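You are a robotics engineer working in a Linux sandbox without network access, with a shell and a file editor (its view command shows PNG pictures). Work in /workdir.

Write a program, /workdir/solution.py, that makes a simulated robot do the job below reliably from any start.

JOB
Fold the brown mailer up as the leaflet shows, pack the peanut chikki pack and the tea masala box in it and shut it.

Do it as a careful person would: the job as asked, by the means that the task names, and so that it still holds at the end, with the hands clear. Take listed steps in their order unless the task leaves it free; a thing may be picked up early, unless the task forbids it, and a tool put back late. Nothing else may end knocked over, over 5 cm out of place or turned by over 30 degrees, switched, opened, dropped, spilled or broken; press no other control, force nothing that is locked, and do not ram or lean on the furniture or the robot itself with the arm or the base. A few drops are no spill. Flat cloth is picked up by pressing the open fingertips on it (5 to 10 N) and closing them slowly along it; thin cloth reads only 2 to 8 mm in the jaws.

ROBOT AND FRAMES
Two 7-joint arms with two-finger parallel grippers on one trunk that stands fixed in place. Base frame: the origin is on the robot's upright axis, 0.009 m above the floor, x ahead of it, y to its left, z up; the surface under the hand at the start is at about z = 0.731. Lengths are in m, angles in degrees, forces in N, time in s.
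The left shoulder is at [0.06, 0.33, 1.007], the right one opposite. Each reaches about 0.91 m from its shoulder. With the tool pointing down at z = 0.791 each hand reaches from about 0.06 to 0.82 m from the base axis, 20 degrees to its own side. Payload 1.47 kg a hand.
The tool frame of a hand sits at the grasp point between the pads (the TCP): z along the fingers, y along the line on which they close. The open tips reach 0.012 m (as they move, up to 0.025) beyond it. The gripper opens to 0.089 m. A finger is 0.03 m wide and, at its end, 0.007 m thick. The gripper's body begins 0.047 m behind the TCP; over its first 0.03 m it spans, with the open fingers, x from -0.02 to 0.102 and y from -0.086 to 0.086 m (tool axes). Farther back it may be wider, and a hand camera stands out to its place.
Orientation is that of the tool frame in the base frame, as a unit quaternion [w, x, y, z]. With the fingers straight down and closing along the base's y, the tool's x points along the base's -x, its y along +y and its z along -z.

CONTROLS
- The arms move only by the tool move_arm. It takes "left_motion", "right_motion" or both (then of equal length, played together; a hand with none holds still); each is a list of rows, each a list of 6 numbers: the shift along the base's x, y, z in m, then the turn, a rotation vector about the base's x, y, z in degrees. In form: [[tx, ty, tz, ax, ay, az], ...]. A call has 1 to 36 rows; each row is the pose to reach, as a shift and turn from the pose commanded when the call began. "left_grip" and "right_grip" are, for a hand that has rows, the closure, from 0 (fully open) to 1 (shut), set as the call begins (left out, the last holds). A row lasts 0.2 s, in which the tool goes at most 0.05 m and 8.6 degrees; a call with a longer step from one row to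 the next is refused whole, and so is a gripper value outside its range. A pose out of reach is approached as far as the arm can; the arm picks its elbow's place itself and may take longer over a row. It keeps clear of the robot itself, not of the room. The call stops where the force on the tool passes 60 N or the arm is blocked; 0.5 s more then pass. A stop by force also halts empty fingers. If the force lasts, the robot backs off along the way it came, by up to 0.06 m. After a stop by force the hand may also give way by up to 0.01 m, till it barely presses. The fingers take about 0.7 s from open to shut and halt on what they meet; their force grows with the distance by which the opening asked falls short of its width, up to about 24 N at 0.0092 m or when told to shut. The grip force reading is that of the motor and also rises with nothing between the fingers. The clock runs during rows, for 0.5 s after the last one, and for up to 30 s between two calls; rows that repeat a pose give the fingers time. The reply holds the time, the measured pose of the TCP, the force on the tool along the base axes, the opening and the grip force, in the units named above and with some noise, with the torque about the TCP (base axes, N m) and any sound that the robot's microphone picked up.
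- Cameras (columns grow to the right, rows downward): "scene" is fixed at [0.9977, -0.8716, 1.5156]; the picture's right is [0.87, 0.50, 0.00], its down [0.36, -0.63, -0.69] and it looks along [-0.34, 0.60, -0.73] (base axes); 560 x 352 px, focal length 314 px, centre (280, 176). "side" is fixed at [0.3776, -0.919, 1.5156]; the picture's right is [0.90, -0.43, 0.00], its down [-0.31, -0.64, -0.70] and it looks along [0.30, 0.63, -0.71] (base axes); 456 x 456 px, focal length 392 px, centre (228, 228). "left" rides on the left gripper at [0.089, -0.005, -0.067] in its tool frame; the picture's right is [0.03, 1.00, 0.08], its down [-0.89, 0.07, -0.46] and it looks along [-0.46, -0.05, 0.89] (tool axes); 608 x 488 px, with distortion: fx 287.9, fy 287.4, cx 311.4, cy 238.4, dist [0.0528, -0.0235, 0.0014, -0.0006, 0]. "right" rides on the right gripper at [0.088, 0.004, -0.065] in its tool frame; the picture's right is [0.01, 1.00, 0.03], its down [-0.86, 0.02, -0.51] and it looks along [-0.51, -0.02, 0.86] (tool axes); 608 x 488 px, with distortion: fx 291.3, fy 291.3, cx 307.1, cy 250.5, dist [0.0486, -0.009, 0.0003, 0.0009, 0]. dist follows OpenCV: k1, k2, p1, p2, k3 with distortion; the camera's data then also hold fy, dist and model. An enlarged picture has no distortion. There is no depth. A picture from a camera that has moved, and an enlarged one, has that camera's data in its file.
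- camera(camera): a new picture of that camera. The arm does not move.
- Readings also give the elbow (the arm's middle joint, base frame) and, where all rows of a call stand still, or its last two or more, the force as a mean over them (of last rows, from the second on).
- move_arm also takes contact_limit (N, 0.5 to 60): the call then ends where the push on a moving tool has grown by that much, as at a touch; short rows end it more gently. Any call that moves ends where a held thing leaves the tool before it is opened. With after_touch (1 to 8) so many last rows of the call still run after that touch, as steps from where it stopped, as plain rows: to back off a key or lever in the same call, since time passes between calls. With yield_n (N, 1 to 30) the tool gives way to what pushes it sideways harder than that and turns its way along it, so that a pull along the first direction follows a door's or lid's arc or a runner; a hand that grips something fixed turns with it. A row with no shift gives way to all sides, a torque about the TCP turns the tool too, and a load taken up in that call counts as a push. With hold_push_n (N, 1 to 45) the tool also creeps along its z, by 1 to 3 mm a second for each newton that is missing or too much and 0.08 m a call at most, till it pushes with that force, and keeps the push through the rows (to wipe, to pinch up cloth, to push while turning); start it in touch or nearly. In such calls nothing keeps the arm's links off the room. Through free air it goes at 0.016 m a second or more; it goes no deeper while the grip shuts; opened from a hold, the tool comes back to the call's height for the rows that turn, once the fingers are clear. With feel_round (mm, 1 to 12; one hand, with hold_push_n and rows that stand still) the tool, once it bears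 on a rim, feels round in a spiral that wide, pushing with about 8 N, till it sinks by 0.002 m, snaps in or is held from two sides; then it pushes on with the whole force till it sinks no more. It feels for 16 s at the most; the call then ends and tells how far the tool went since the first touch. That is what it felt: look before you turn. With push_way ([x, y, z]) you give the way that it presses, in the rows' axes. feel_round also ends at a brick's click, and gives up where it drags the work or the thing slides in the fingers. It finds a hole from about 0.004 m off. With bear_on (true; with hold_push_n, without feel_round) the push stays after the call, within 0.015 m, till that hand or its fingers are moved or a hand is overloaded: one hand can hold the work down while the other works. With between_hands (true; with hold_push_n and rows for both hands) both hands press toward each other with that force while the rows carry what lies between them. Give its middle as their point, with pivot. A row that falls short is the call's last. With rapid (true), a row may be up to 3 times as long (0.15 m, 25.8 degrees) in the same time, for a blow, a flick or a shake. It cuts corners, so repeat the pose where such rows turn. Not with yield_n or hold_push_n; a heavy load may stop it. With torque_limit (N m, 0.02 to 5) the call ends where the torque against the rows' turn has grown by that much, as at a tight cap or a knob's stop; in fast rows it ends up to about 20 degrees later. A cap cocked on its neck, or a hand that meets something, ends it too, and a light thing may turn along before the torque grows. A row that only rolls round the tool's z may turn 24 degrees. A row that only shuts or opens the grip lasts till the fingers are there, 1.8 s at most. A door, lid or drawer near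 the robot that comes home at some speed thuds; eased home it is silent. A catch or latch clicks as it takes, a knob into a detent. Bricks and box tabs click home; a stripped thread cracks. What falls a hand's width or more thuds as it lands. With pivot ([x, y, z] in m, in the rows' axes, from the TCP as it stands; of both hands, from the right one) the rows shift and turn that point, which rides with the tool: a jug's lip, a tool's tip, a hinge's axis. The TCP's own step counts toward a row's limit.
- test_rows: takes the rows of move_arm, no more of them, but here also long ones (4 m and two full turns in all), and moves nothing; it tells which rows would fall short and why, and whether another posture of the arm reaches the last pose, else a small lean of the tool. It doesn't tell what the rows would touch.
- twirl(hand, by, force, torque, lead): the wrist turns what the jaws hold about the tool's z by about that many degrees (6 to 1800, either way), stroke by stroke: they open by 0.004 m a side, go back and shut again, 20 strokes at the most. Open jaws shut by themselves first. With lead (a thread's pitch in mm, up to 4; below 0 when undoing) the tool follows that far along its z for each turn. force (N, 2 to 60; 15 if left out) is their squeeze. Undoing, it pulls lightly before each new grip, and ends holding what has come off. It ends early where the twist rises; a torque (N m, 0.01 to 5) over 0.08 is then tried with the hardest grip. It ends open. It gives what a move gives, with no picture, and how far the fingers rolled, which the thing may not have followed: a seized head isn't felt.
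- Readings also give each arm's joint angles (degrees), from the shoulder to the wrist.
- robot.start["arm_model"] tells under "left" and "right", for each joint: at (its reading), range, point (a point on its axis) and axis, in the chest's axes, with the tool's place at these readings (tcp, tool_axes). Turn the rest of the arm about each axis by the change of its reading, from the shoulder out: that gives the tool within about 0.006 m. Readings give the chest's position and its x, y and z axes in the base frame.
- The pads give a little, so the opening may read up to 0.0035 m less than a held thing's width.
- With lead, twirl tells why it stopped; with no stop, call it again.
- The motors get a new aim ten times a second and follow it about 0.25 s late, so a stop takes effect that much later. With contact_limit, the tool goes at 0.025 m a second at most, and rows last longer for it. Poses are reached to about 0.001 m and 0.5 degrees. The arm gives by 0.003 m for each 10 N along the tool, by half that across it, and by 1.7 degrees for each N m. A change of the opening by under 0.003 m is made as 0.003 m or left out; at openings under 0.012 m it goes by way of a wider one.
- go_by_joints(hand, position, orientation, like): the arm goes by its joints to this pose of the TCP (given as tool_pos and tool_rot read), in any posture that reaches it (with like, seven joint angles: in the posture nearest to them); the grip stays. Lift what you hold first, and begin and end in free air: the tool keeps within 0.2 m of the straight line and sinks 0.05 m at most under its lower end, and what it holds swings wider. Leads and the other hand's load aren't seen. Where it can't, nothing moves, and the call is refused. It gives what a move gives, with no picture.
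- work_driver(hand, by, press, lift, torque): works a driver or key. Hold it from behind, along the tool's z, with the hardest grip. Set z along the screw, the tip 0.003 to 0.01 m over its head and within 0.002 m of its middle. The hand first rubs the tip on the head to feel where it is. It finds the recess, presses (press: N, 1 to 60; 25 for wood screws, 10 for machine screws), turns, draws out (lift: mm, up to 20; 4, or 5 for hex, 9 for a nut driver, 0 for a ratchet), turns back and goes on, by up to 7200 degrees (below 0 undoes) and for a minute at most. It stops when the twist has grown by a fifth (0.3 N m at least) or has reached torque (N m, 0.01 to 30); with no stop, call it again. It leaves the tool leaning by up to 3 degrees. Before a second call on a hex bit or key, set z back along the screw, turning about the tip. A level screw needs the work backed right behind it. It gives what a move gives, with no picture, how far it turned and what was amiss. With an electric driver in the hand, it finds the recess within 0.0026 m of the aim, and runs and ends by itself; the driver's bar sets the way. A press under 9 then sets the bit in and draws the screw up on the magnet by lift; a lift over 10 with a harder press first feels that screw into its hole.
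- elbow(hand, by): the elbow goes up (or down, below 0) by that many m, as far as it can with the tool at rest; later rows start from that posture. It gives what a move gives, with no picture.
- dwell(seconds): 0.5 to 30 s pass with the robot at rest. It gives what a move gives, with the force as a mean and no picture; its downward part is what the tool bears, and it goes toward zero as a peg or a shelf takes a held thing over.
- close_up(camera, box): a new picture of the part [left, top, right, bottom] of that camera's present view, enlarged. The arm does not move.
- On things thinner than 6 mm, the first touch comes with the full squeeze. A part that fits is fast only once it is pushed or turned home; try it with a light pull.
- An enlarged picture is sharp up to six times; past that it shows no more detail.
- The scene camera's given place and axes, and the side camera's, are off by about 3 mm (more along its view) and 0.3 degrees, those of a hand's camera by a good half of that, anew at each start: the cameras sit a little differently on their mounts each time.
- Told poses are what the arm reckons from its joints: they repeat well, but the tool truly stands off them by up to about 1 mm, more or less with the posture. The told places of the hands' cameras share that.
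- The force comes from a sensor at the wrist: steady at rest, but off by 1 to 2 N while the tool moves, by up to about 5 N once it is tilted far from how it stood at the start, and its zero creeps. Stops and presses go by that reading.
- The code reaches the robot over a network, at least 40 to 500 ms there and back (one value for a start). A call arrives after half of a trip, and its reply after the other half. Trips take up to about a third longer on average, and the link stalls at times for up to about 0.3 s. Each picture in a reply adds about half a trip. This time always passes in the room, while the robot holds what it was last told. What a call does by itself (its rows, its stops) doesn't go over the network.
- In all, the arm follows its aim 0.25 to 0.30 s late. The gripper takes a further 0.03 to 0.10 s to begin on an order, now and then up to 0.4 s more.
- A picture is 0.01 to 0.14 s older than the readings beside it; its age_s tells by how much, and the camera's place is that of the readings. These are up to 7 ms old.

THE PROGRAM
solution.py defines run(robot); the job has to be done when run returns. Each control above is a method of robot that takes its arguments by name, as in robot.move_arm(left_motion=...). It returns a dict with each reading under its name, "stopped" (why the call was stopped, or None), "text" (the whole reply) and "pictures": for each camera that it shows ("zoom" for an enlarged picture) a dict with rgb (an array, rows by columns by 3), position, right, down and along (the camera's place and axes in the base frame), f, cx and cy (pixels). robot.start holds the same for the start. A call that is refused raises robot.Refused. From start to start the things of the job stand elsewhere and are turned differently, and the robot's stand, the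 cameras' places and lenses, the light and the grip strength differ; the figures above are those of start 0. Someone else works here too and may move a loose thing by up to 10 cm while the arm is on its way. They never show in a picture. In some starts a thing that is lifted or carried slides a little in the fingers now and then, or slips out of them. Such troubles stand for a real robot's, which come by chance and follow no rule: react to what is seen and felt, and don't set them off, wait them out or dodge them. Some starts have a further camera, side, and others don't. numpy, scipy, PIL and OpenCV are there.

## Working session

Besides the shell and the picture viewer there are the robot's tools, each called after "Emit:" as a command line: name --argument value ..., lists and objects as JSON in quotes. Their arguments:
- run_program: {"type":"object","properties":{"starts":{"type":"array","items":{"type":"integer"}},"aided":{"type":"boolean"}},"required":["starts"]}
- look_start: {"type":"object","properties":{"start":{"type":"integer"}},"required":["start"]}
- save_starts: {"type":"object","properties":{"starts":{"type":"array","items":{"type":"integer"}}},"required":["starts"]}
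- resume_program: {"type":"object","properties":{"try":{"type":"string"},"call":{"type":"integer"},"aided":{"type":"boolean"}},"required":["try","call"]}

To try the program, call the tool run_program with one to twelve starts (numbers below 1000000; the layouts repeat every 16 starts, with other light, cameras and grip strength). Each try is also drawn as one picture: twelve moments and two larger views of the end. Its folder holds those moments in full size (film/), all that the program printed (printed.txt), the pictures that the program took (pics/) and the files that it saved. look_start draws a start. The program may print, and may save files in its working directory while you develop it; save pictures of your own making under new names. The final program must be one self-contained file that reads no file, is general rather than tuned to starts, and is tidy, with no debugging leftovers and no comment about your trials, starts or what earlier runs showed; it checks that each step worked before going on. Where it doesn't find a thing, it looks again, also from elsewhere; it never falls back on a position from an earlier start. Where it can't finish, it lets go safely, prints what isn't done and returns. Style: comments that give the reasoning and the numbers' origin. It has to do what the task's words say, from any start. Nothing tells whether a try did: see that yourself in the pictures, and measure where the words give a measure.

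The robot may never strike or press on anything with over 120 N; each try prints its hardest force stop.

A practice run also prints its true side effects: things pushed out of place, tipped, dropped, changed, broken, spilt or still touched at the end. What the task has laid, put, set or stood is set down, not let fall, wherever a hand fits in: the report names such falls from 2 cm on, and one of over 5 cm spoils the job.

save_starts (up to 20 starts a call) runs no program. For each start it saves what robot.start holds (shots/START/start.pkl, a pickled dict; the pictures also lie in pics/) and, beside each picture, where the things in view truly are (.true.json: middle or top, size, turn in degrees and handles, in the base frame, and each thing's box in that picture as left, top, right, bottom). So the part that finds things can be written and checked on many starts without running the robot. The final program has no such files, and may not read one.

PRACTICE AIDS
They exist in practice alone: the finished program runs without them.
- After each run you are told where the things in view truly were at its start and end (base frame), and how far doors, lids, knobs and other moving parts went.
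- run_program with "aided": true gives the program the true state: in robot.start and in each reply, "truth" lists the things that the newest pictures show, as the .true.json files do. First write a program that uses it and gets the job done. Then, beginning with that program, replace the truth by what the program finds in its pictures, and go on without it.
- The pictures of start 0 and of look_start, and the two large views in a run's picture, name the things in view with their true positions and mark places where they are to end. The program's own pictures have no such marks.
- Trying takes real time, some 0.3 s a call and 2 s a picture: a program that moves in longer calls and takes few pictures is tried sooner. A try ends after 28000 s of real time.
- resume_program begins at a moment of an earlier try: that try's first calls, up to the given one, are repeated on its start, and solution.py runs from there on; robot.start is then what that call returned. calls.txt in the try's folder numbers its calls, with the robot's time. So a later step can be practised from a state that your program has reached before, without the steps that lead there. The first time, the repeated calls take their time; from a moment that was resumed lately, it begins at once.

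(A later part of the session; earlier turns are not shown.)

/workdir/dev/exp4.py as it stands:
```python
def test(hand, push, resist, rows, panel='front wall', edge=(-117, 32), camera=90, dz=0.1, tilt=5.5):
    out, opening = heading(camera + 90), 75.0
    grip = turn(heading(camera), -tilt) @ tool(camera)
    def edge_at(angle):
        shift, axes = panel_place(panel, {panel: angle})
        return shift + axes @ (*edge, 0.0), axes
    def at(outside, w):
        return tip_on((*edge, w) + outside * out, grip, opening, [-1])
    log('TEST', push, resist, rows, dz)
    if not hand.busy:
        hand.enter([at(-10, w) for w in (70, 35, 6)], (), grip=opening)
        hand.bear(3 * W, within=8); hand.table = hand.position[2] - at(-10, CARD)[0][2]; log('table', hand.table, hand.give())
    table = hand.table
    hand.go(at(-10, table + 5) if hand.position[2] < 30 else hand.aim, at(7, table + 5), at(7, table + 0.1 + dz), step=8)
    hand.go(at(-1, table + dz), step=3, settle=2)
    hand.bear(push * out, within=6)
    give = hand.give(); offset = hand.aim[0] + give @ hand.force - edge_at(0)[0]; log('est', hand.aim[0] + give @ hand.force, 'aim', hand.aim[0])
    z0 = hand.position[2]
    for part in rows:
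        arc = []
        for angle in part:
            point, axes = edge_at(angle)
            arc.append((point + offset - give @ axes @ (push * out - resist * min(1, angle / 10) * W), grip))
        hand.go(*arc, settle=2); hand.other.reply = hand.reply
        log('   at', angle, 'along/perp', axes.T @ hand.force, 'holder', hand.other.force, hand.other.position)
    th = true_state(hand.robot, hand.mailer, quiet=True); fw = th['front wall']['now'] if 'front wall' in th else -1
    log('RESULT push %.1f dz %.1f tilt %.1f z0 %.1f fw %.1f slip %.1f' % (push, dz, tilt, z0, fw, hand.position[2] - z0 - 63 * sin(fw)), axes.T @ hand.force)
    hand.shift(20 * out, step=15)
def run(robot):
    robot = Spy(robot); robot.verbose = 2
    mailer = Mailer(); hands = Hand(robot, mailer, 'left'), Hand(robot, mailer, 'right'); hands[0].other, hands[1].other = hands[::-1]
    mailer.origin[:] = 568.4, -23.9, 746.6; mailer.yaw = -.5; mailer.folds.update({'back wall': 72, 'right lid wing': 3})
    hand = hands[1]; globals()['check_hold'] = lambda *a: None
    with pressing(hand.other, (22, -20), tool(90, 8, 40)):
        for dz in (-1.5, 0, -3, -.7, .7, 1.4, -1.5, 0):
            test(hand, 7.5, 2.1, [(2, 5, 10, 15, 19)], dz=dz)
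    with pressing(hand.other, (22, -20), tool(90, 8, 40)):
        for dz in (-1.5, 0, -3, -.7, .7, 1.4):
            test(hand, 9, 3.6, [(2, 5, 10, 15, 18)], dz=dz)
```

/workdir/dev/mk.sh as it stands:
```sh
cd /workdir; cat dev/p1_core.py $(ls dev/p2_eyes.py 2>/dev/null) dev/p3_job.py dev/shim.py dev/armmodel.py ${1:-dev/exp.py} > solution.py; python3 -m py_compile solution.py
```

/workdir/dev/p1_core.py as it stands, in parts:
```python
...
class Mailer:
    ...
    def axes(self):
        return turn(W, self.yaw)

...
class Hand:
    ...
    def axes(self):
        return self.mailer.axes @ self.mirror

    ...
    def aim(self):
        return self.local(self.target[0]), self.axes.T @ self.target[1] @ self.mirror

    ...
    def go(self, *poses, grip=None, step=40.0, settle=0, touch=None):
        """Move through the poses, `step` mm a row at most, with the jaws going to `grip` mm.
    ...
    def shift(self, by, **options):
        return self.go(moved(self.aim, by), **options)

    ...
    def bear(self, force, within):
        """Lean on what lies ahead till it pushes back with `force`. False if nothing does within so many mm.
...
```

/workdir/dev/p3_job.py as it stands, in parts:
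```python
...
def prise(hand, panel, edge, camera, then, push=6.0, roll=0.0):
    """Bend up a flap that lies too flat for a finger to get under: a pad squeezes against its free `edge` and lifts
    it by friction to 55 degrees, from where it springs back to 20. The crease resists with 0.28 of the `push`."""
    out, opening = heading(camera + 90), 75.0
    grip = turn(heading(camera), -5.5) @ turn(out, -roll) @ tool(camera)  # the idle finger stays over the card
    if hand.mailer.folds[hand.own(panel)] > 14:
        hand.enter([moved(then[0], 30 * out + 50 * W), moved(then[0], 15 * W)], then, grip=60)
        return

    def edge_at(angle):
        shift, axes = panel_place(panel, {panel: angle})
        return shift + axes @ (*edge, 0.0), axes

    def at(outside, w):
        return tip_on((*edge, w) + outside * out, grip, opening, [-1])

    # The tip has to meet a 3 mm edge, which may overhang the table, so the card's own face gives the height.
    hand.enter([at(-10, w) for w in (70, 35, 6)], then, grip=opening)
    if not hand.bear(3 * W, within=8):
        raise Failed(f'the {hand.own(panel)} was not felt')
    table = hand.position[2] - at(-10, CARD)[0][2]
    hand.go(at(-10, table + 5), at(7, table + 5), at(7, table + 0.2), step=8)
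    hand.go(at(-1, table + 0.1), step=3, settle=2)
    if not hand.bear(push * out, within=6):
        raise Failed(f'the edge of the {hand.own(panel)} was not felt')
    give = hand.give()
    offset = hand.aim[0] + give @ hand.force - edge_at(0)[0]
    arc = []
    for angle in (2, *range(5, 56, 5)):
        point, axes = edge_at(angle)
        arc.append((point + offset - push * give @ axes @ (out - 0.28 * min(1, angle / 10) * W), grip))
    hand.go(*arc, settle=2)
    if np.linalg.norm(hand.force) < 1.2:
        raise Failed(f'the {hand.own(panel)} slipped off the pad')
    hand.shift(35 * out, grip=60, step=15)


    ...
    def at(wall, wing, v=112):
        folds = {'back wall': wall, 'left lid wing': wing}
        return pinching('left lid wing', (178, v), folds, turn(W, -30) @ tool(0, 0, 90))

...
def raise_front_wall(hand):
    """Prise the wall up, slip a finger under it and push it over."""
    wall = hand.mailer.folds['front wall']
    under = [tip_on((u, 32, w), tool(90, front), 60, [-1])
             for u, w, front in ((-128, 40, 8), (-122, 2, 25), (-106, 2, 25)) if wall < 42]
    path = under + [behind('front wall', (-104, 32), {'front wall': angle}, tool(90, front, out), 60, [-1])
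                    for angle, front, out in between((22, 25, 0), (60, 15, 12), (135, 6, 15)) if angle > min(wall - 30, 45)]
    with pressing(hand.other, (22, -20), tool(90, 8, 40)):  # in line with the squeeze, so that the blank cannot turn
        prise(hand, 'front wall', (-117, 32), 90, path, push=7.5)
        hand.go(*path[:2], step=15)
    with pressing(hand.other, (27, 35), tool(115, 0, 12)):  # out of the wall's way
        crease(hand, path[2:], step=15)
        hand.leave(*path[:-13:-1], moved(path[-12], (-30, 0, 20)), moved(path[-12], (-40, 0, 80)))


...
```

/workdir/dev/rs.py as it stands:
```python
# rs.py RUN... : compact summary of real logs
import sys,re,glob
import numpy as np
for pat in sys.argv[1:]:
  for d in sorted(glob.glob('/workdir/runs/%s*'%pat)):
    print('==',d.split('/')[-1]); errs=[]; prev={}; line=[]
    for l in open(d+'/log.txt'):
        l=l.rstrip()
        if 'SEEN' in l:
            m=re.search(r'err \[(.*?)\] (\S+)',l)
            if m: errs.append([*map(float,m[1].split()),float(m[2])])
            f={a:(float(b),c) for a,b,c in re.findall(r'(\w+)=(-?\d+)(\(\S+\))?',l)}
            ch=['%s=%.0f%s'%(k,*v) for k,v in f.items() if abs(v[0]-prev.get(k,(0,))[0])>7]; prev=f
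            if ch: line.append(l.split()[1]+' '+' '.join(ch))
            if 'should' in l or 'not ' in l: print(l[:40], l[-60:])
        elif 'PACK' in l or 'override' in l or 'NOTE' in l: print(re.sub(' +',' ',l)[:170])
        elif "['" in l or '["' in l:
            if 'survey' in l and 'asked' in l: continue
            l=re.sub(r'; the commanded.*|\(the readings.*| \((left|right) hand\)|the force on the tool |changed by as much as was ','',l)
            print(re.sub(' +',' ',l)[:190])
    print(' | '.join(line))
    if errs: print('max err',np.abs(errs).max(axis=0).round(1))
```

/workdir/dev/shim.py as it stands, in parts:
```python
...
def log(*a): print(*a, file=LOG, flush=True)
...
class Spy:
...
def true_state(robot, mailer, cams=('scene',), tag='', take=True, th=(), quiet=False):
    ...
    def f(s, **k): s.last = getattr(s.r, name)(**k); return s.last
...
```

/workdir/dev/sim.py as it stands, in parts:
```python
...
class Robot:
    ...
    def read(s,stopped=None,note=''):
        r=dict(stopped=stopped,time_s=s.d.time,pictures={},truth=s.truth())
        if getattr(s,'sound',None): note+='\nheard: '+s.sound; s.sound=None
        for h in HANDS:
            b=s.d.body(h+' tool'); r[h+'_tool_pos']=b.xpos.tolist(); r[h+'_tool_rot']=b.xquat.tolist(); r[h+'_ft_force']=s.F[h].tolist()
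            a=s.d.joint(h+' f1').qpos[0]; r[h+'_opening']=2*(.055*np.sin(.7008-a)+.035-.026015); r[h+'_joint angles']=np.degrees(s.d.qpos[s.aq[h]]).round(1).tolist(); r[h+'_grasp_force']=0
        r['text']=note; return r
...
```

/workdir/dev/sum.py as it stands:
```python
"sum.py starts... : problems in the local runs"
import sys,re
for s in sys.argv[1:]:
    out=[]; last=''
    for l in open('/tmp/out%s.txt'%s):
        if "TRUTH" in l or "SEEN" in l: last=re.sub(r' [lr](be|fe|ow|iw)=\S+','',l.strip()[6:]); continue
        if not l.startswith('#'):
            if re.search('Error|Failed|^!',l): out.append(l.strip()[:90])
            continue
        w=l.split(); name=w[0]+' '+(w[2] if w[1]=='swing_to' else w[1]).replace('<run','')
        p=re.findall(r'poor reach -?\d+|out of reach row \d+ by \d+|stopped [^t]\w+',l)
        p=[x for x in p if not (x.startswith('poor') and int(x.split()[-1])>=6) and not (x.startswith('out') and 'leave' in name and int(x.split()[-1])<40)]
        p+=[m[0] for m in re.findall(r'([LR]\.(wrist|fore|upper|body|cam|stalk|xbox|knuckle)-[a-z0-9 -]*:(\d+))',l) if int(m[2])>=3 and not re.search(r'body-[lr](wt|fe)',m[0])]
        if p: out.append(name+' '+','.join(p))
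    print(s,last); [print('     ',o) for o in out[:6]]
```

Emit:
resume_program --try "041_start105" --call 157 --aided true

```text
start 105: the program ran to its end; ended at 525 s after 115 calls; force stops 0; side effects: none; picture: runs/044_start105/film.png
truly, at the start (base frame, m): brown mailer middle [0.563, -0.044, 0.748], turned -97.0 degrees; peanut chikki pack middle [0.698, -0.33, 0.756], turned -126.0 degrees; brown mailer inside top [0.567, -0.044, 0.75], turned -97.0 degrees; tea masala box middle [0.592, 0.289, 0.756], turned -89.0 degrees; brown mailer right inner wall middle [0.54, -0.237, 0.748], turned to 0.0 degrees (shut 90.0, open 0.0); brown mailer right wall top middle [0.544, -0.203, 0.748], turned to 0.0 degrees (shut 90.0, open 0.0); brown mailer right outer wall middle [0.548, -0.168, 0.748], turned to -0.0 degrees (shut 90.0, open 0.0); brown mailer right back ear middle [0.633, -0.167, 0.748], turned to 0.0 degrees (shut 90.0, open 0.0); brown mailer right front ear middle [0.466, -0.147, 0.748], turned to -0.0 degrees (shut 90.0, open 0.0); brown mailer right lid wing middle [0.719, -0.169, 0.748], turned to 0.0 degrees (shut 90.0, open 0.0); brown mailer back wall middle [0.648, -0.054, 0.748], turned to -0.0 degrees (shut 90.0, open 0.0); brown mailer front wall middle [0.479, -0.034, 0.748], turned to -0.0 degrees (shut 90.0, open 0.0); brown mailer lid middle [0.732, -0.064, 0.748], turned to -0.0 degrees (shut 90.0, open 0.0); brown mailer tuck flap middle [0.811, -0.074, 0.748], turned to -0.0 degrees (shut 90.0, open 0.0); brown mailer left back ear middle [0.66, 0.059, 0.748], turned to 0.0 degrees (shut 90.0, open 0.0); brown mailer left outer wall middle [0.578, 0.08, 0.748], turned to -0.0 degrees (shut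 90.0, open 0.0)
truly, at the end (base frame, m): brown mailer middle [0.57, -0.023, 0.748], turned -89.0 degrees; peanut chikki pack middle [0.659, -0.347, 0.756], turned -126.0 degrees; brown mailer inside top [0.574, -0.023, 0.75], turned -89.0 degrees; tea masala box middle [0.649, 0.27, 0.756], turned -88.0 degrees; brown mailer front wall middle [0.486, -0.024, 0.758], turned to 18.3 degrees (shut 90.0, open 0.0); brown mailer right front ear middle [0.489, -0.138, 0.758], turned to 0.0 degrees (shut 90.0, open 0.0); brown mailer right outer wall middle [0.571, -0.148, 0.748], turned to 0.0 degrees (shut 90.0, open 0.0); brown mailer left front ear middle [0.486, 0.089, 0.758], turned to 0.6 degrees (shut 90.0, open 0.0); brown mailer back wall middle [0.634, -0.023, 0.778], turned to 70.9 degrees (shut 90.0, open 0.0); brown mailer right wall top middle [0.572, -0.183, 0.748], turned to -0.0 degrees (shut 90.0, open 0.0); brown mailer right back ear middle [0.635, -0.136, 0.777], turned to 0.0 degrees (shut 90.0, open 0.0); brown mailer left outer wall middle [0.568, 0.102, 0.748], turned to 0.1 degrees (shut 90.0, open 0.0); brown mailer right inner wall middle [0.572, -0.217, 0.748], turned to -0.0 degrees (shut 90.0, open 0.0); brown mailer lid middle [0.663, -0.022, 0.857], turned to -1.2 degrees (shut 90.0, open 0.0); brown mailer right lid wing middle [0.664, -0.127, 0.857], turned to 0.9 degrees (shut 90.0, open 0.0); brown mailer left back ear middle [0.632, 0.091, 0.777], turned to 0.3 degrees (shut 90.0, open 0.0)
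truly, parts that move: brown mailer right inner wall turns from 90 (shut) to 0 (open) degrees: 0 at the start, 0 to 0 on the way, -0 at the end; brown mailer right wall top turns from 90 (shut) to 0 (open) degrees: 0 at the start, 0 to 0 on the way, -0 at the end; brown mailer right outer wall turns from 90 (shut) to 0 (open) degrees: -0 at the start, -0 to 0.1 on the way, 0 at the end; brown mailer right back ear turns from 90 (shut) to 0 (open) degrees: 0 at the start, 0 to 0 on the way, 0 at the end; brown mailer right front ear turns from 90 (shut) to 0 (open) degrees: -0 at the start, -0 to -0 on the way, 0 at the end; brown mailer right lid wing turns from 90 (shut) to 0 (open) degrees: 0 at the start, 0 to 0.9 on the way, 0.9 at the end; brown mailer back wall turns from 90 (shut) to 0 (open) degrees: -0 at the start, -0 to 72.1 on the way, 70.9 at the end; brown mailer front wall turns from 90 (shut) to 0 (open) degrees: -0 at the start, -0 to 38.9 on the way, 18.3 at the end
```

```bash
cd /workdir; grep "RESULT\|^table" runs/044_start105/log.txt
```

```text
table -0.030718722971478485 [[ 0.6  0.1  0.2]
RESULT push 7.5 dz -1.5 tilt 5.5 z0 18.8 fw 0.0 slip 22.7 [-0.1  0.5  0.1]
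RESULT push 7.5 dz 0.0 tilt 5.5 z0 20.3 fw 0.0 slip 22.5 [0.3 0.4 0.2]
RESULT push 7.5 dz -3.0 tilt 5.5 z0 17.4 fw 17.3 slip -0.1 [-6.2 -0.2 -3.9]
RESULT push 7.5 dz -0.7 tilt 5.5 z0 19.2 fw 20.0 slip -2.3 [-5.3 -0.3 -4. ]
RESULT push 7.5 dz 0.7 tilt 5.5 z0 21.0 fw 23.3 slip -4.6 [-4.7 -1.2 -3.4]
RESULT push 7.5 dz 1.4 tilt 5.5 z0 22.1 fw 24.6 slip -6.5 [-3.7 -1.9 -3.6]
RESULT push 7.5 dz -1.5 tilt 5.5 z0 19.8 fw 27.4 slip -9.1 [-3.  -1.8 -3.3]
RESULT push 7.5 dz 0.0 tilt 5.5 z0 20.6 fw 27.1 slip -8.6 [-2.1 -0.6 -2.8]
RESULT push 9.0 dz -1.5 tilt 5.5 z0 19.7 fw 30.8 slip -12.1 [-3.1 -0.8 -3.4]
RESULT push 9.0 dz 0.0 tilt 5.5 z0 22.8 fw 34.0 slip -15.2 [-2.9 -0.3 -3.4]
RESULT push 9.0 dz -3.0 tilt 5.5 z0 19.4 fw 34.6 slip -14.6 [-2.1  0.2 -3.2]
RESULT push 9.0 dz -0.7 tilt 5.5 z0 23.0 fw 35.3 slip -16.7 [-2.8  0.8 -2.8]
RESULT push 9.0 dz 0.7 tilt 5.5 z0 25.6 fw 37.1 slip -18.1 [-1.8  0.3 -2.9]
RESULT push 9.0 dz 1.4 tilt 5.5 z0 26.6 fw 38.9 slip -19.4 [-2.   0.2 -3.2]
```

```bash
cd /workdir; python3 - <<'E'
p='/workdir/dev/exp4.py'; s=open(p).read()
a=s.index("    th = true_state(hand.robot, hand.mailer, quiet=True)"); b=s.index("    hand.shift(20 * out")
s=s[:a]+'''    seq = [axes.T @ hand.force]
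    for k in range(14):
        hand.shift(.6 * give @ axes @ out, settle=4); seq.append(axes.T @ hand.force)
        if np.linalg.norm(hand.force) < 1.1: break
    log('RESULT dz %.1f tilt %.1f z0 %.1f' % (dz, tilt, z0), ' '.join('%.1f/%.1f' % (-f[0], -f[2]) for f in seq))
'''+s[b:]
a=s.index("        for dz in (-1.5, 0, -3, -.7, .7, 1.4, -1.5, 0):")
s=s[:a]+'''        for dz, tilt in ((0, 5.5), (-1.5, 5.5), (-3, 5.5), (1, 5.5), (0, 3), (0, 10), (-.7, 5.5), (0, 5.5), (0, 2), (-4, 5.5)):
            test(hand, 7, 2.5, [(2, 5, 10)], dz=dz, tilt=tilt)
'''
open(p,'w').write(s)
E
sh dev/mk.sh dev/exp4.py
```

```text
(no output)
```

Emit:
resume_program --try "041_start105" --call 157 --aided true

```text
start 105: the program ran to its end; ended at 623 s after 162 calls; force stops 0; side effects: the hand isn't clear of parcel; picture: runs/045_start105/film.png
truly, at the start (base frame, m): brown mailer middle [0.563, -0.044, 0.748], turned -97.0 degrees; peanut chikki pack middle [0.698, -0.33, 0.756], turned -126.0 degrees; brown mailer inside top [0.567, -0.044, 0.75], turned -97.0 degrees; tea masala box middle [0.592, 0.289, 0.756], turned -89.0 degrees; brown mailer right inner wall middle [0.54, -0.237, 0.748], turned to 0.0 degrees (shut 90.0, open 0.0); brown mailer right wall top middle [0.544, -0.203, 0.748], turned to 0.0 degrees (shut 90.0, open 0.0); brown mailer right outer wall middle [0.548, -0.168, 0.748], turned to -0.0 degrees (shut 90.0, open 0.0); brown mailer right back ear middle [0.633, -0.167, 0.748], turned to 0.0 degrees (shut 90.0, open 0.0); brown mailer right front ear middle [0.466, -0.147, 0.748], turned to -0.0 degrees (shut 90.0, open 0.0); brown mailer right lid wing middle [0.719, -0.169, 0.748], turned to 0.0 degrees (shut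 90.0, open 0.0); brown mailer back wall middle [0.648, -0.054, 0.748], turned to -0.0 degrees (shut 90.0, open 0.0); brown mailer front wall middle [0.479, -0.034, 0.748], turned to -0.0 degrees (shut 90.0, open 0.0); brown mailer lid middle [0.732, -0.064, 0.748], turned to -0.0 degrees (shut 90.0, open 0.0); brown mailer tuck flap middle [0.811, -0.074, 0.748], turned to -0.0 degrees (shut 90.0, open 0.0); brown mailer left back ear middle [0.66, 0.059, 0.748], turned to 0.0 degrees (shut 90.0, open 0.0); brown mailer left outer wall middle [0.578, 0.08, 0.748], turned to -0.0 degrees (shut 90.0, open 0.0)
truly, at the end (base frame, m): brown mailer middle [0.572, -0.022, 0.748], turned -90.0 degrees; peanut chikki pack middle [0.659, -0.347, 0.756], turned -126.0 degrees; brown mailer inside top [0.576, -0.022, 0.75], turned -90.0 degrees; tea masala box middle [0.649, 0.27, 0.756], turned -88.0 degrees; brown mailer front wall middle [0.486, -0.022, 0.748], turned to 0.0 degrees (shut 90.0, open 0.0); brown mailer right front ear middle [0.487, -0.136, 0.748], turned to 0.0 degrees (shut 90.0, open 0.0); brown mailer right outer wall middle [0.572, -0.147, 0.748], turned to 0.0 degrees (shut 90.0, open 0.0); brown mailer left front ear middle [0.487, 0.091, 0.748], turned to 0.6 degrees (shut 90.0, open 0.0); brown mailer right wall top middle [0.572, -0.182, 0.748], turned to -0.0 degrees (shut 90.0, open 0.0); brown mailer back wall middle [0.636, -0.022, 0.778], turned to 70.8 degrees (shut 90.0, open 0.0); brown mailer right back ear middle [0.635, -0.136, 0.777], turned to 0.0 degrees (shut 90.0, open 0.0); brown mailer left outer wall middle [0.572, 0.103, 0.748], turned to 0.1 degrees (shut 90.0, open 0.0); brown mailer right inner wall middle [0.572, -0.217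, 0.748], turned to -0.0 degrees (shut 90.0, open 0.0); brown mailer lid middle [0.665, -0.022, 0.857], turned to -1.1 degrees (shut 90.0, open 0.0); brown mailer left wall top middle [0.572, 0.137, 0.748], turned to -0.0 degrees (shut 90.0, open 0.0); brown mailer left back ear middle [0.635, 0.091, 0.777], turned to 0.3 degrees (shut 90.0, open 0.0)
truly, parts that move: brown mailer right inner wall turns from 90 (shut) to 0 (open) degrees: 0 at the start, 0 to 0 on the way, -0 at the end; brown mailer right wall top turns from 90 (shut) to 0 (open) degrees: 0 at the start, 0 to 0 on the way, -0 at the end; brown mailer right outer wall turns from 90 (shut) to 0 (open) degrees: -0 at the start, -0 to 0.1 on the way, 0 at the end; brown mailer right back ear turns from 90 (shut) to 0 (open) degrees: 0 at the start, 0 to 0 on the way, 0 at the end; brown mailer right front ear turns from 90 (shut) to 0 (open) degrees: -0 at the start, -0 to -0 on the way, 0 at the end; brown mailer right lid wing turns from 90 (shut) to 0 (open) degrees: 0 at the start, 0 to 0.9 on the way, 0.9 at the end; brown mailer back wall turns from 90 (shut) to 0 (open) degrees: -0 at the start, -0 to 72.1 on the way, 70.8 at the end; brown mailer front wall turns from 90 (shut) to 0 (open) degrees: -0 at the start, -0 to 11.8 on the way, 0 at the end
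```

```bash
cd /workdir; grep "RESULT\|^table" runs/045_start105/log.txt
```

```text
table -0.1307187229716149 [[ 0.6  0.1  0.2]
RESULT dz 0.0 tilt 5.5 z0 21.3 6.4/2.5 6.3/2.5 5.5/2.6 5.6/2.5 5.5/2.6 5.0/2.3 4.9/2.2 3.9/2.1 3.9/2.0 3.9/1.9 0.0/-0.2
RESULT dz -1.5 tilt 5.5 z0 18.1 6.4/3.2 6.4/3.3 6.4/3.3 5.3/3.2 5.4/3.0 5.3/3.0 5.3/2.8 4.6/3.0 3.7/2.4 3.9/2.3 3.8/2.3 3.1/2.3 2.8/2.2 2.9/2.4 2.8/2.3
RESULT dz -3.0 tilt 5.5 z0 16.7 0.1/0.0 -0.0/0.1
RESULT dz 1.0 tilt 5.5 z0 22.2 6.1/2.9 6.1/3.1 6.1/2.9 5.2/2.4 5.2/2.4 4.6/2.5 4.6/2.4 0.2/-0.1
RESULT dz 0.0 tilt 3.0 z0 19.5 7.0/2.5 6.8/2.7 6.1/2.8 6.1/3.0 6.0/2.8 4.8/2.3 4.6/2.2 4.7/2.3 4.6/2.1 4.6/2.4 0.2/0.0
RESULT dz 0.0 tilt 10.0 z0 24.0 6.9/2.7 7.1/2.9 7.0/2.7 5.9/2.8 5.8/2.7 5.9/2.8 0.1/-0.1
RESULT dz -0.7 tilt 5.5 z0 19.7 6.0/3.1 5.8/3.2 5.7/3.0 4.8/2.5 4.9/2.3 5.1/2.4 4.3/2.3 4.2/2.4 3.1/2.5 3.0/2.5 2.2/2.7 2.2/2.6 2.5/2.1 2.6/2.2 2.4/2.1
RESULT dz 0.0 tilt 5.5 z0 20.5 6.1/3.0 6.0/2.9 5.5/2.9 5.3/2.8 5.3/2.6 5.0/2.2 0.2/0.0
RESULT dz 0.0 tilt 2.0 z0 18.8 6.6/3.2 6.5/3.1 6.4/3.3 5.8/2.6 5.1/2.4 5.2/2.3 5.3/2.5 5.2/2.5 0.0/-0.3
RESULT dz -4.0 tilt 5.5 z0 16.8 6.2/2.6 6.1/2.6 6.2/2.6 5.9/2.6 4.4/2.4 4.3/2.0 4.4/2.0 4.5/1.8 3.8/1.9 3.9/1.7 2.8/2.1 2.9/1.9 2.4/1.5 2.4/1.7 2.6/1.7
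```

```bash
cd /workdir; grep -n "TEST 7 2.5 .* -3" -A8 runs/045_start105/log.txt | cut -c1-130; python3 - <<'E'
p='/workdir/dev/exp4.py'; s=open(p).read()
a=s.index("    seq = [axes.T @ hand.force]"); b=s.index("    hand.shift(20 * out")
s=s[:a]+"    true_state(hand.robot, hand.mailer)\n"+s[b:]
s=s.replace("within=6","within=9")
a=s.index("        for dz, tilt in ((0, 5.5)")
s=s[:a]+'''        test(hand, 12.5, 3.5, [(2, 5, 10), (15,), (20, 25), (30, 35), (40, 45), (50, 55)], dz=.6)
'''
open(p,'w').write(s)
E
sh dev/mk.sh dev/exp4.py
```

```text
59:TEST 7 2.5 [(2, 5, 10)] -3
60-#49  test<run r [-84.4  31.   17.5] F [ 0.1 -0.4  0. ] o75.6  
61-#50  test<run r [-78.   31.1  16.7] F [-3.6  0.7  0.3] o75.6  
62-#51  bear r [-77.7  31.   16.7] F [-6.6 -0.4  0.5] o75.6  
63-est [-79.3  31.7  17.6] aim [-75.3  32.7  18.8]
64-  NOTE #52 'stopped in row 3 (right hand): the held thing left the tool ['stopped in row 3 (right hand): the held thing left th
65-#53  bear l [18.3 -2.1 30.4] F [-1.1  1.9 23.2] o0.0  
66-#54  bear l [18.3 -2.  30.3] F [-2.5  2.5 29.1] o0.0  
67-#55  test<run r [-73.3  31.5  31.5] F [-0.1  0.   0. ] o74.0  
```

Emit:
resume_program --try "041_start105" --call 157 --aided true

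```text
start 105: the program ran to its end; ended at 388 s after 27 calls; force stops 0; side effects: none; picture: runs/046_start105/film.png
truly, at the start (base frame, m): brown mailer middle [0.563, -0.044, 0.748], turned -97.0 degrees; peanut chikki pack middle [0.698, -0.33, 0.756], turned -126.0 degrees; brown mailer inside top [0.567, -0.044, 0.75], turned -97.0 degrees; tea masala box middle [0.592, 0.289, 0.756], turned -89.0 degrees; brown mailer right inner wall middle [0.54, -0.237, 0.748], turned to 0.0 degrees (shut 90.0, open 0.0); brown mailer right wall top middle [0.544, -0.203, 0.748], turned to 0.0 degrees (shut 90.0, open 0.0); brown mailer right outer wall middle [0.548, -0.168, 0.748], turned to -0.0 degrees (shut 90.0, open 0.0); brown mailer right back ear middle [0.633, -0.167, 0.748], turned to 0.0 degrees (shut 90.0, open 0.0); brown mailer right front ear middle [0.466, -0.147, 0.748], turned to -0.0 degrees (shut 90.0, open 0.0); brown mailer right lid wing middle [0.719, -0.169, 0.748], turned to 0.0 degrees (shut 90.0, open 0.0); brown mailer back wall middle [0.648, -0.054, 0.748], turned to -0.0 degrees (shut 90.0, open 0.0); brown mailer front wall middle [0.479, -0.034, 0.748], turned to -0.0 degrees (shut 90.0, open 0.0); brown mailer lid middle [0.732, -0.064, 0.748], turned to -0.0 degrees (shut 90.0, open 0.0); brown mailer tuck flap middle [0.811, -0.074, 0.748], turned to -0.0 degrees (shut 90.0, open 0.0); brown mailer left back ear middle [0.66, 0.059, 0.748], turned to 0.0 degrees (shut 90.0, open 0.0); brown mailer left outer wall middle [0.578, 0.08, 0.748], turned to -0.0 degrees (shut 90.0, open 0.0)
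truly, at the end (base frame, m): brown mailer middle [0.567, -0.023, 0.748], turned -91.0 degrees; peanut chikki pack middle [0.659, -0.347, 0.756], turned -126.0 degrees; brown mailer inside top [0.571, -0.023, 0.75], turned -91.0 degrees; tea masala box middle [0.649, 0.27, 0.756], turned -88.0 degrees; brown mailer front wall middle [0.482, -0.022, 0.748], turned to 0.0 degrees (shut 90.0, open 0.0); brown mailer right front ear middle [0.482, -0.135, 0.748], turned to 0.0 degrees (shut 90.0, open 0.0); brown mailer right outer wall middle [0.566, -0.148, 0.748], turned to 0.1 degrees (shut 90.0, open 0.0); brown mailer back wall middle [0.631, -0.023, 0.778], turned to 71.8 degrees (shut 90.0, open 0.0); brown mailer right back ear middle [0.629, -0.137, 0.777], turned to 0.0 degrees (shut 90.0, open 0.0); brown mailer lid middle [0.658, -0.024, 0.857], turned to -1.3 degrees (shut 90.0, open 0.0); brown mailer right wall top middle [0.565, -0.182, 0.748], turned to -0.0 degrees (shut 90.0, open 0.0); brown mailer right lid wing middle [0.657, -0.129, 0.858], turned to 0.9 degrees (shut 90.0, open 0.0); brown mailer left front ear middle [0.484, 0.092, 0.748], turned to 0.6 degrees (shut 90.0, open 0.0); brown mailer right inner wall middle [0.565, -0.217, 0.748], turned to -0.0 degrees (shut 90.0, open 0.0); brown mailer left outer wall middle [0.569, 0.102, 0.748], turned to 0.1 degrees (shut 90.0, open 0.0); brown mailer left back ear middle [0.632, 0.09, 0.777], turned to 0.3 degrees (shut 90.0, open 0.0)
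truly, parts that move: brown mailer right inner wall turns from 90 (shut) to 0 (open) degrees: 0 at the start, 0 to 0 on the way, -0 at the end; brown mailer right wall top turns from 90 (shut) to 0 (open) degrees: 0 at the start, 0 to 0 on the way, -0 at the end; brown mailer right outer wall turns from 90 (shut) to 0 (open) degrees: -0 at the start, -0 to 0.1 on the way, 0.1 at the end; brown mailer right back ear turns from 90 (shut) to 0 (open) degrees: 0 at the start, 0 to 0 on the way, 0 at the end; brown mailer right front ear turns from 90 (shut) to 0 (open) degrees: -0 at the start, -0 to -0 on the way, 0 at the end; brown mailer right lid wing turns from 90 (shut) to 0 (open) degrees: 0 at the start, 0 to 0.9 on the way, 0.9 at the end; brown mailer back wall turns from 90 (shut) to 0 (open) degrees: -0 at the start, -0 to 72.1 on the way, 71.8 at the end; brown mailer front wall turns from 90 (shut) to 0 (open) degrees: -0 at the start, -0 to 1.3 on the way, 0 at the end
```

```bash
cd /workdir; cut -c1-150 runs/046_start105/log.txt | grep -v "^#.*enter\|pressing"
```

```text
#5  bear l [17.9 -4.7 31.4] F [0.5 0.2 0.7] o0.0  
#6  bear l [17.6 -4.4 31.1] F [ 0.5 -0.3  2.8] o0.0  
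#7  bear l [17.2 -4.1 30.4] F [-2.3  1.9 24.1] o0.0  
#8  bear l [17.1 -4.1 30.3] F [-1.8  0.3 27.5] o0.0  
TEST 12.5 3.5 [(2, 5, 10), (15,), (20, 25), (30, 35), (40, 45), (50, 55)] 0.6
#12  bear r [-69.   33.2  25.6] F [-0.1  0.   0.2] o75.6  
#13  bear r [-70.2  33.2  24.4] F [ 0.4 -0.1  0.6] o75.6  
#14  bear r [-70.2  33.2  24. ] F [0.2 0.5 2.9] o75.6  
table -0.1307187229716149 [[ 0.6  0.1  0.2]
 [ 0.1  0.7 -0.2]
 [ 0.2 -0.2  0.7]]
#15  test<run r [-85.8  32.5  22.2] F [0.1 0.1 0.2] o75.6  
#16  test<run r [-76.9  31.6  23.7] F [-0.3  0.2  3. ] o75.6  
#17  bear r [-70.2  33.1  26. ] F [-0.1 -0.2  0. ] o75.6  
#18  bear r [-63.8  33.5  29.1] F [-0.3  0.1  0.1] o75.6  
#18 BEAR test r [-63.8  33.5  29.1] [-12.5   0.    0. ] F [-0.3  0.1  0.1] False o75.6 
est [-63.4  33.5  28.7] aim [-63.2  33.4  28.7]
#19  test<run r [-54.5  34.8  44. ] F [ 0.1 -0.   0. ] o75.6  
   at 10 along/perp [ 0.1 -0.   0. ] holder [-1.7  0.2 27.3] [17.1 -4.1 30.3]
#20  test<run r [-53.8  34.6  48.9] F [-0.3 -0.2  0.2] o75.6  
   at 15 along/perp [-0.3 -0.2  0.1] holder [-1.8  0.3 27.5] [17.1 -4.1 30.3]
#21  test<run r [-50.9  34.6  57.5] F [0.1 0.3 0.1] o75.6  
   at 25 along/perp [0.1 0.3 0.1] holder [-1.6  0.2 27.3] [17.1 -4.1 30.3]
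#22  test<run r [-46.5  35.2  65.6] F [0. 0. 0.] o75.6  
   at 35 along/perp [0. 0. 0.] holder [-1.7  0.2 27.4] [17.1 -4.1 30.3]
#23  test<run r [-40.2  35.5  72. ] F [-0.2 -0.3 -0.2] o75.6  
   at 45 along/perp [-0.  -0.3 -0.3] holder [-1.7  0.2 27.5] [17.1 -4.1 30.3]
#24  test<run r [-32.6  36.2  77.9] F [-0.4  0.4  0.3] o75.6  
   at 55 along/perp [-0.5  0.4 -0.2] holder [-1.7  0.3 27.3] [17.1 -4.1 30.3]
  TRUTH  #25 bw=72 | [568.1 -23.5 746.6] -0.5
#26  test r [-52.4  36.3  77.4] F [-0.1 -0.1  0. ] o75.6  
#27  let_up l [16.6 -4.1 30.9] F [-0.1  0.4  3.7] o0.0  
```

```bash
cd /workdir; sed -i 's/(50, 55)\], dz=.6)/(50, 55)], dz=-.3)/' dev/exp4.py; sh dev/mk.sh dev/exp4.py
```

```text
(no output)
```

Emit:
resume_program --try "041_start105" --call 157 --aided true

```text
start 105: the program ran to its end; ended at 391 s after 29 calls; force stops 0; side effects: none; picture: runs/047_start105/film.png
truly, at the start (base frame, m): brown mailer middle [0.563, -0.044, 0.748], turned -97.0 degrees; peanut chikki pack middle [0.698, -0.33, 0.756], turned -126.0 degrees; brown mailer inside top [0.567, -0.044, 0.75], turned -97.0 degrees; tea masala box middle [0.592, 0.289, 0.756], turned -89.0 degrees; brown mailer right inner wall middle [0.54, -0.237, 0.748], turned to 0.0 degrees (shut 90.0, open 0.0); brown mailer right wall top middle [0.544, -0.203, 0.748], turned to 0.0 degrees (shut 90.0, open 0.0); brown mailer right outer wall middle [0.548, -0.168, 0.748], turned to -0.0 degrees (shut 90.0, open 0.0); brown mailer right back ear middle [0.633, -0.167, 0.748], turned to 0.0 degrees (shut 90.0, open 0.0); brown mailer right front ear middle [0.466, -0.147, 0.748], turned to -0.0 degrees (shut 90.0, open 0.0); brown mailer right lid wing middle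 [0.719, -0.169, 0.748], turned to 0.0 degrees (shut 90.0, open 0.0); brown mailer back wall middle [0.648, -0.054, 0.748], turned to -0.0 degrees (shut 90.0, open 0.0); brown mailer front wall middle [0.479, -0.034, 0.748], turned to -0.0 degrees (shut 90.0, open 0.0); brown mailer lid middle [0.732, -0.064, 0.748], turned to -0.0 degrees (shut 90.0, open 0.0); brown mailer tuck flap middle [0.811, -0.074, 0.748], turned to -0.0 degrees (shut 90.0, open 0.0); brown mailer left back ear middle [0.66, 0.059, 0.748], turned to 0.0 degrees (shut 90.0, open 0.0); brown mailer left outer wall middle [0.578, 0.08, 0.748], turned to -0.0 degrees (shut 90.0, open 0.0)
truly, at the end (base frame, m): brown mailer middle [0.573, -0.022, 0.748], turned -89.0 degrees; peanut chikki pack middle [0.659, -0.347, 0.756], turned -126.0 degrees; brown mailer inside top [0.577, -0.022, 0.75], turned -89.0 degrees; tea masala box middle [0.649, 0.27, 0.756], turned -88.0 degrees; brown mailer front wall middle [0.491, -0.024, 0.762], turned to 25.5 degrees (shut 90.0, open 0.0); brown mailer right front ear middle [0.493, -0.138, 0.761], turned to 0.0 degrees (shut 90.0, open 0.0); brown mailer right outer wall middle [0.575, -0.147, 0.748], turned to 0.0 degrees (shut 90.0, open 0.0); brown mailer back wall middle [0.637, -0.021, 0.778], turned to 71.0 degrees (shut 90.0, open 0.0); brown mailer right wall top middle [0.575, -0.182, 0.748], turned to -0.0 degrees (shut 90.0, open 0.0); brown mailer right back ear middle [0.638, -0.135, 0.777], turned to 0.0 degrees (shut 90.0, open 0.0); brown mailer left front ear middle [0.49, 0.09, 0.761], turned to 0.6 degrees (shut 90.0, open 0.0); brown mailer lid middle [0.665, -0.021, 0.857], turned to -1.2 degrees (shut 90.0, open 0.0); brown mailer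 right lid wing middle [0.667, -0.126, 0.857], turned to 0.9 degrees (shut 90.0, open 0.0); brown mailer right inner wall middle [0.576, -0.217, 0.748], turned to -0.0 degrees (shut 90.0, open 0.0); brown mailer left outer wall middle [0.571, 0.102, 0.748], turned to 0.1 degrees (shut 90.0, open 0.0); brown mailer left back ear middle [0.635, 0.092, 0.777], turned to 0.3 degrees (shut 90.0, open 0.0)
truly, parts that move: brown mailer right inner wall turns from 90 (shut) to 0 (open) degrees: 0 at the start, 0 to 0 on the way, -0 at the end; brown mailer right wall top turns from 90 (shut) to 0 (open) degrees: 0 at the start, 0 to 0 on the way, -0 at the end; brown mailer right outer wall turns from 90 (shut) to 0 (open) degrees: -0 at the start, -0 to 0.1 on the way, 0 at the end; brown mailer right back ear turns from 90 (shut) to 0 (open) degrees: 0 at the start, 0 to 0 on the way, 0 at the end; brown mailer right front ear turns from 90 (shut) to 0 (open) degrees: -0 at the start, -0 to -0 on the way, 0 at the end; brown mailer right lid wing turns from 90 (shut) to 0 (open) degrees: 0 at the start, 0 to 0.9 on the way, 0.9 at the end; brown mailer back wall turns from 90 (shut) to 0 (open) degrees: -0 at the start, -0 to 72.1 on the way, 71 at the end; brown mailer front wall turns from 90 (shut) to 0 (open) degrees: -0 at the start, -0 to 55.3 on the way, 25.5 at the end
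```

```bash
cd /workdir; cut -c1-150 runs/047_start105/log.txt | grep -v "^#.*enter\|pressing" | tail -24
```

```text
 [ 0.2 -0.2  0.7]]
#14  test<run r [-85.1  31.1  20.5] F [-0.2  0.  -0.4] o75.6  
#15  test<run r [-79.9  31.4  19.3] F [-5.1  0.8  0.1] o76.4  
#16  bear r [-78.1  32.1  19. ] F [-8.7  0.6 -0.2] o77.2  
#17  bear r [-76.5  32.3  19.6] F [-9.1  0.4 -0.7] o77.2  
#18  bear r [-75.2  33.1  19.6] F [-9.7 -0.1 -0.5] o77.2  
#19  bear r [-75.1  33.1  19.5] F [-10.4   0.1  -0.5] o77.5  
#20  bear r [-73.7  33.3  19.8] F [-10.8  -0.   -0.2] o77.5  
est [-73.5  33.9  20.3] aim [-66.8  34.8  23.1]
#21  test<run r [-72.   33.3  30.9] F [-12.3   0.5  -1.1] o77.5  
   at 10 along/perp [-11.9   0.5  -3.2] holder [ 3.9 -0.6 26.5] [20.  -2.7 30.3]
#22  test<run r [-71.   33.4  35.8] F [-11.4  -0.4  -1.3] o77.5  
   at 15 along/perp [-10.7  -0.4  -4.2] holder [ 4.2 -0.8 26.3] [20.2 -2.7 30.3]
#23  test<run r [-67.2  33.6  45.6] F [-12.    0.2   0.6] o78.0  
   at 25 along/perp [-11.1   0.2  -4.5] holder [ 4.2 -0.8 26.3] [20.2 -2.7 30.3]
#24  test<run r [-61.4  33.3  55.2] F [-11.6   1.2   2.6] o78.0  
   at 35 along/perp [-11.    1.2  -4.5] holder [ 4.3 -0.8 26.2] [20.3 -2.7 30.3]
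#25  test<run r [-54.2  33.3  63.9] F [-9.3  0.3  4.2] o77.5  
   at 45 along/perp [-9.5  0.3 -3.6] holder [ 4.3 -0.9 26.2] [20.3 -2.7 30.3]
#26  test<run r [-46.2  33.3  70.4] F [-8.7  0.6  5.5] o77.5  
   at 55 along/perp [-9.5  0.6 -4. ] holder [ 4.2 -0.8 26.2] [20.3 -2.7 30.3]
  TRUTH  #27 bw=71 fw=55 | [573.3 -23.  746.6] 1.0
#28  test r [-68.1  35.5  68.3] F [ 0.2  0.3 -0.3] o75.6  
#29  let_up l [14.3 -3.6 31. ] F [-0.4  0.9  4.1] o0.0  
```

```bash
cd /workdir; python3 - <<'E'
p='/workdir/dev/p3_job.py'; s=open(p).read()
s=s.replace('''    """Bend up a flap that lies too flat for a finger to get under: a pad squeezes against its free `edge` and lifts
    it by friction to 55 degrees, from where it springs back to 20. The crease resists with 0.28 of the `push`."""''',
'''    """Bend up a flap that lies too flat for a finger to get under: a fingertip pushes against its free `edge` and
    lifts it by friction to 55 degrees, from where it springs back to 20. The bare tip slips at 0.5 of the `push`,
    which is therefore chosen so that the crease resists with only 0.3 of it."""''')
s=s.replace('''    hand.go(at(-1, table + 0.1), step=3, settle=2)
    if not hand.bear(push * out, within=6):''','''    hand.go(at(4.5, table - 0.8), at(-1, table - 0.8), step=3, settle=2)
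    if not hand.bear(push * out, within=3 + push / 2):''')
s=s.replace('''    offset = hand.aim[0] + give @ hand.force - edge_at(0)[0]
    arc = []''','''    start, arc = hand.aim[0] + give @ hand.force, []''')
s=s.replace('''        arc.append((point + offset - push * give @ axes @ (out - 0.28 * min(1, angle / 10) * W), grip))
    hand.go(*arc, settle=2)
''','''        force = push * axes @ (out - 0.3 * min(1, angle / 12) * W)
        arc.append((start + point - edge_at(0)[0] - give @ force, grip))
    hand.go(*arc, settle=2)
    hand.mailer.origin += min((start - at(0, 0)[0]) @ out, 0) * hand.axes @ out  # as far as the push has slid it
''')
s=s.replace("slipped off the pad","slipped off the finger").replace("push=7.5)","push=12.5)")
open(p,'w').write(s)
E
sh dev/mk.sh; cat dev/all.sh; time sh dev/all.sh "5 14" 2>&1 | tail -30 | cut -c1-200
```

```text
# all.sh "starts" options... : local sim on several layouts, two at a time
cd /workdir; S=$1; shift
echo $S | tr ' ' '\n' | OMP_NUM_THREADS=1 OPENBLAS_NUM_THREADS=1 xargs -P2 -I{} sh -c "python3 dev/loc.py {} $* > /tmp/out{}.txt 2>&1"
python3 dev/sum.py $S
5 543 bw=89 fw=89 llw=87 lwt=84 l=91 rlw=87 rwt=85 tf=88 | [606.4  -9.5 750. ] -3.0
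14 493 bw=90 fw=89 llw=87 lwt=85 l=91 rlw=88 rwt=86 tf=88 | [579.8   9.8 742. ] -4.3
      #73 enter<pressing poor reach 5
      #92 enter<pressing poor reach 4
real	1m41.068s
user	3m19.260s
sys	0m0.349s
```

```bash
cd /workdir; grep -n "#30[0-9]\|#31[0-9]" runs/041_start106/log.txt | cut -c1-330; python3 dev/rs.py 041 | grep "^#[0-9]* bw" | cut -c200-
```

```text
108:#302  roll_in<lock_wall r [  0.3 105.9  77.9] F [1.  3.6 2.4] o50.4  
109:#303  roll_in<lock_wall r [-1.6 82.7 54.8] F [-0.6  2.6  0.7] o50.8  
110:#304  roll_in<lock_wall r [-1.7 79.9 53.3] F [-0.7  3.   0.5] o44.8  
111:  NOTE #305 'stopped in row 2 (right hand): the held thing left the tool ['stopped in row 2 (right hand): the held thing left the tool; the commanded pose is now the measured one']
112:#306  roll_in<lock_wall r [-2.  76.7 52. ] F [0.2 0.8 1.8] o41.6  
113:#307  roll_in<lock_wall r [-1.6 75.4 48.2] F [0.2 0.5 1.7] o38.4  
114:#308  roll_in<lock_wall r [-2.  76.8 47.3] F [0.2 2.5 1.7] o30.4 ['right hand out of reach, approached as far as the arm can: row 1 (row 1: the arm would meet the other arm; short by 0.003 m and 5.0 degrees)'] 
115:#309  roll_in<lock_wall r [-1.6 78.  47.3] F [0.3 3.8 1.4] o25.6 ['right hand out of reach, approached as far as the arm can: row 1 (row 1: the arm would meet the other arm; short by 0.004 m and 2.0 degrees)'] 
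116:#310  roll_in<lock_wall r [-0.4 79.7 46.8] F [1.1 4.1 0.7] o16.8 ['right hand out of reach, approached as far as the arm can: row 1 (row 1: the arm would meet the other arm; short by 0.004 m and 1.0 degrees)'] 
117:#311  roll_in<lock_wall r [-3.  86.9 46.2] F [0.  2.9 4.5] o9.2  
118:#312 BEAR press_home r [-3.1 87.8 46. ] [ 0.  0. 15.] F [-1.   0.4 13.8] True o9.2 
119:#313 BEAR press_home r [-3.  87.9 45.5] [ 0.  0. 26.] F [-0.4  2.2 24.5] True o9.2 
120:#315  press_home<roll_in r [-4.3 89.2 44.7] F [ 0.2 -1.6 -0.7] o9.6  
121:#316  press_home<roll_in r [-5.7 88.8 36.8] F [-0.9  1.7 31.4] o10.0 ['heard: click, click'] 
122:#318  roll_in<lock_wall r [-5.  88.1 38. ] F [0.3 0.4 3.6] o23.6  

8 rwt=91 | #358 liw=15 low=49 lwt=29(-6) | #393 liw=88 low=90 lwt=91 | #457 tf=63 | #479 rlw=90 | #501 llw=91 | #526 l=86(-4) tf=89
1 | #383 riw=16 row=49 rwt=28(-10) | #423 riw=88 row=90 rwt=91 | #487 tf=63 | #508 rlw=90 | #530 llw=91 | #556 l=87(-3) tf=88
01(+10) | #405 liw=16(-5) low=49 lwt=28(-5) | #443 liw=88 low=89 lwt=91 | #507 tf=63 | #528 rlw=90 | #550 llw=91 | #575 l=87(-3) tf=89
 | #364 liw=15(+7) low=49 lwt=29(-17) | #401 liw=88 low=89 lwt=91 | #467 tf=64 | #488 rlw=90 | #510 llw=91 | #535 l=87 tf=89
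61 liw=16(-4) low=49 lwt=28(-5) | #396 liw=88 low=89 lwt=91 | #459 tf=63 | #480 rlw=90 | #502 llw=91 | #527 l=86(-4) tf=89
```

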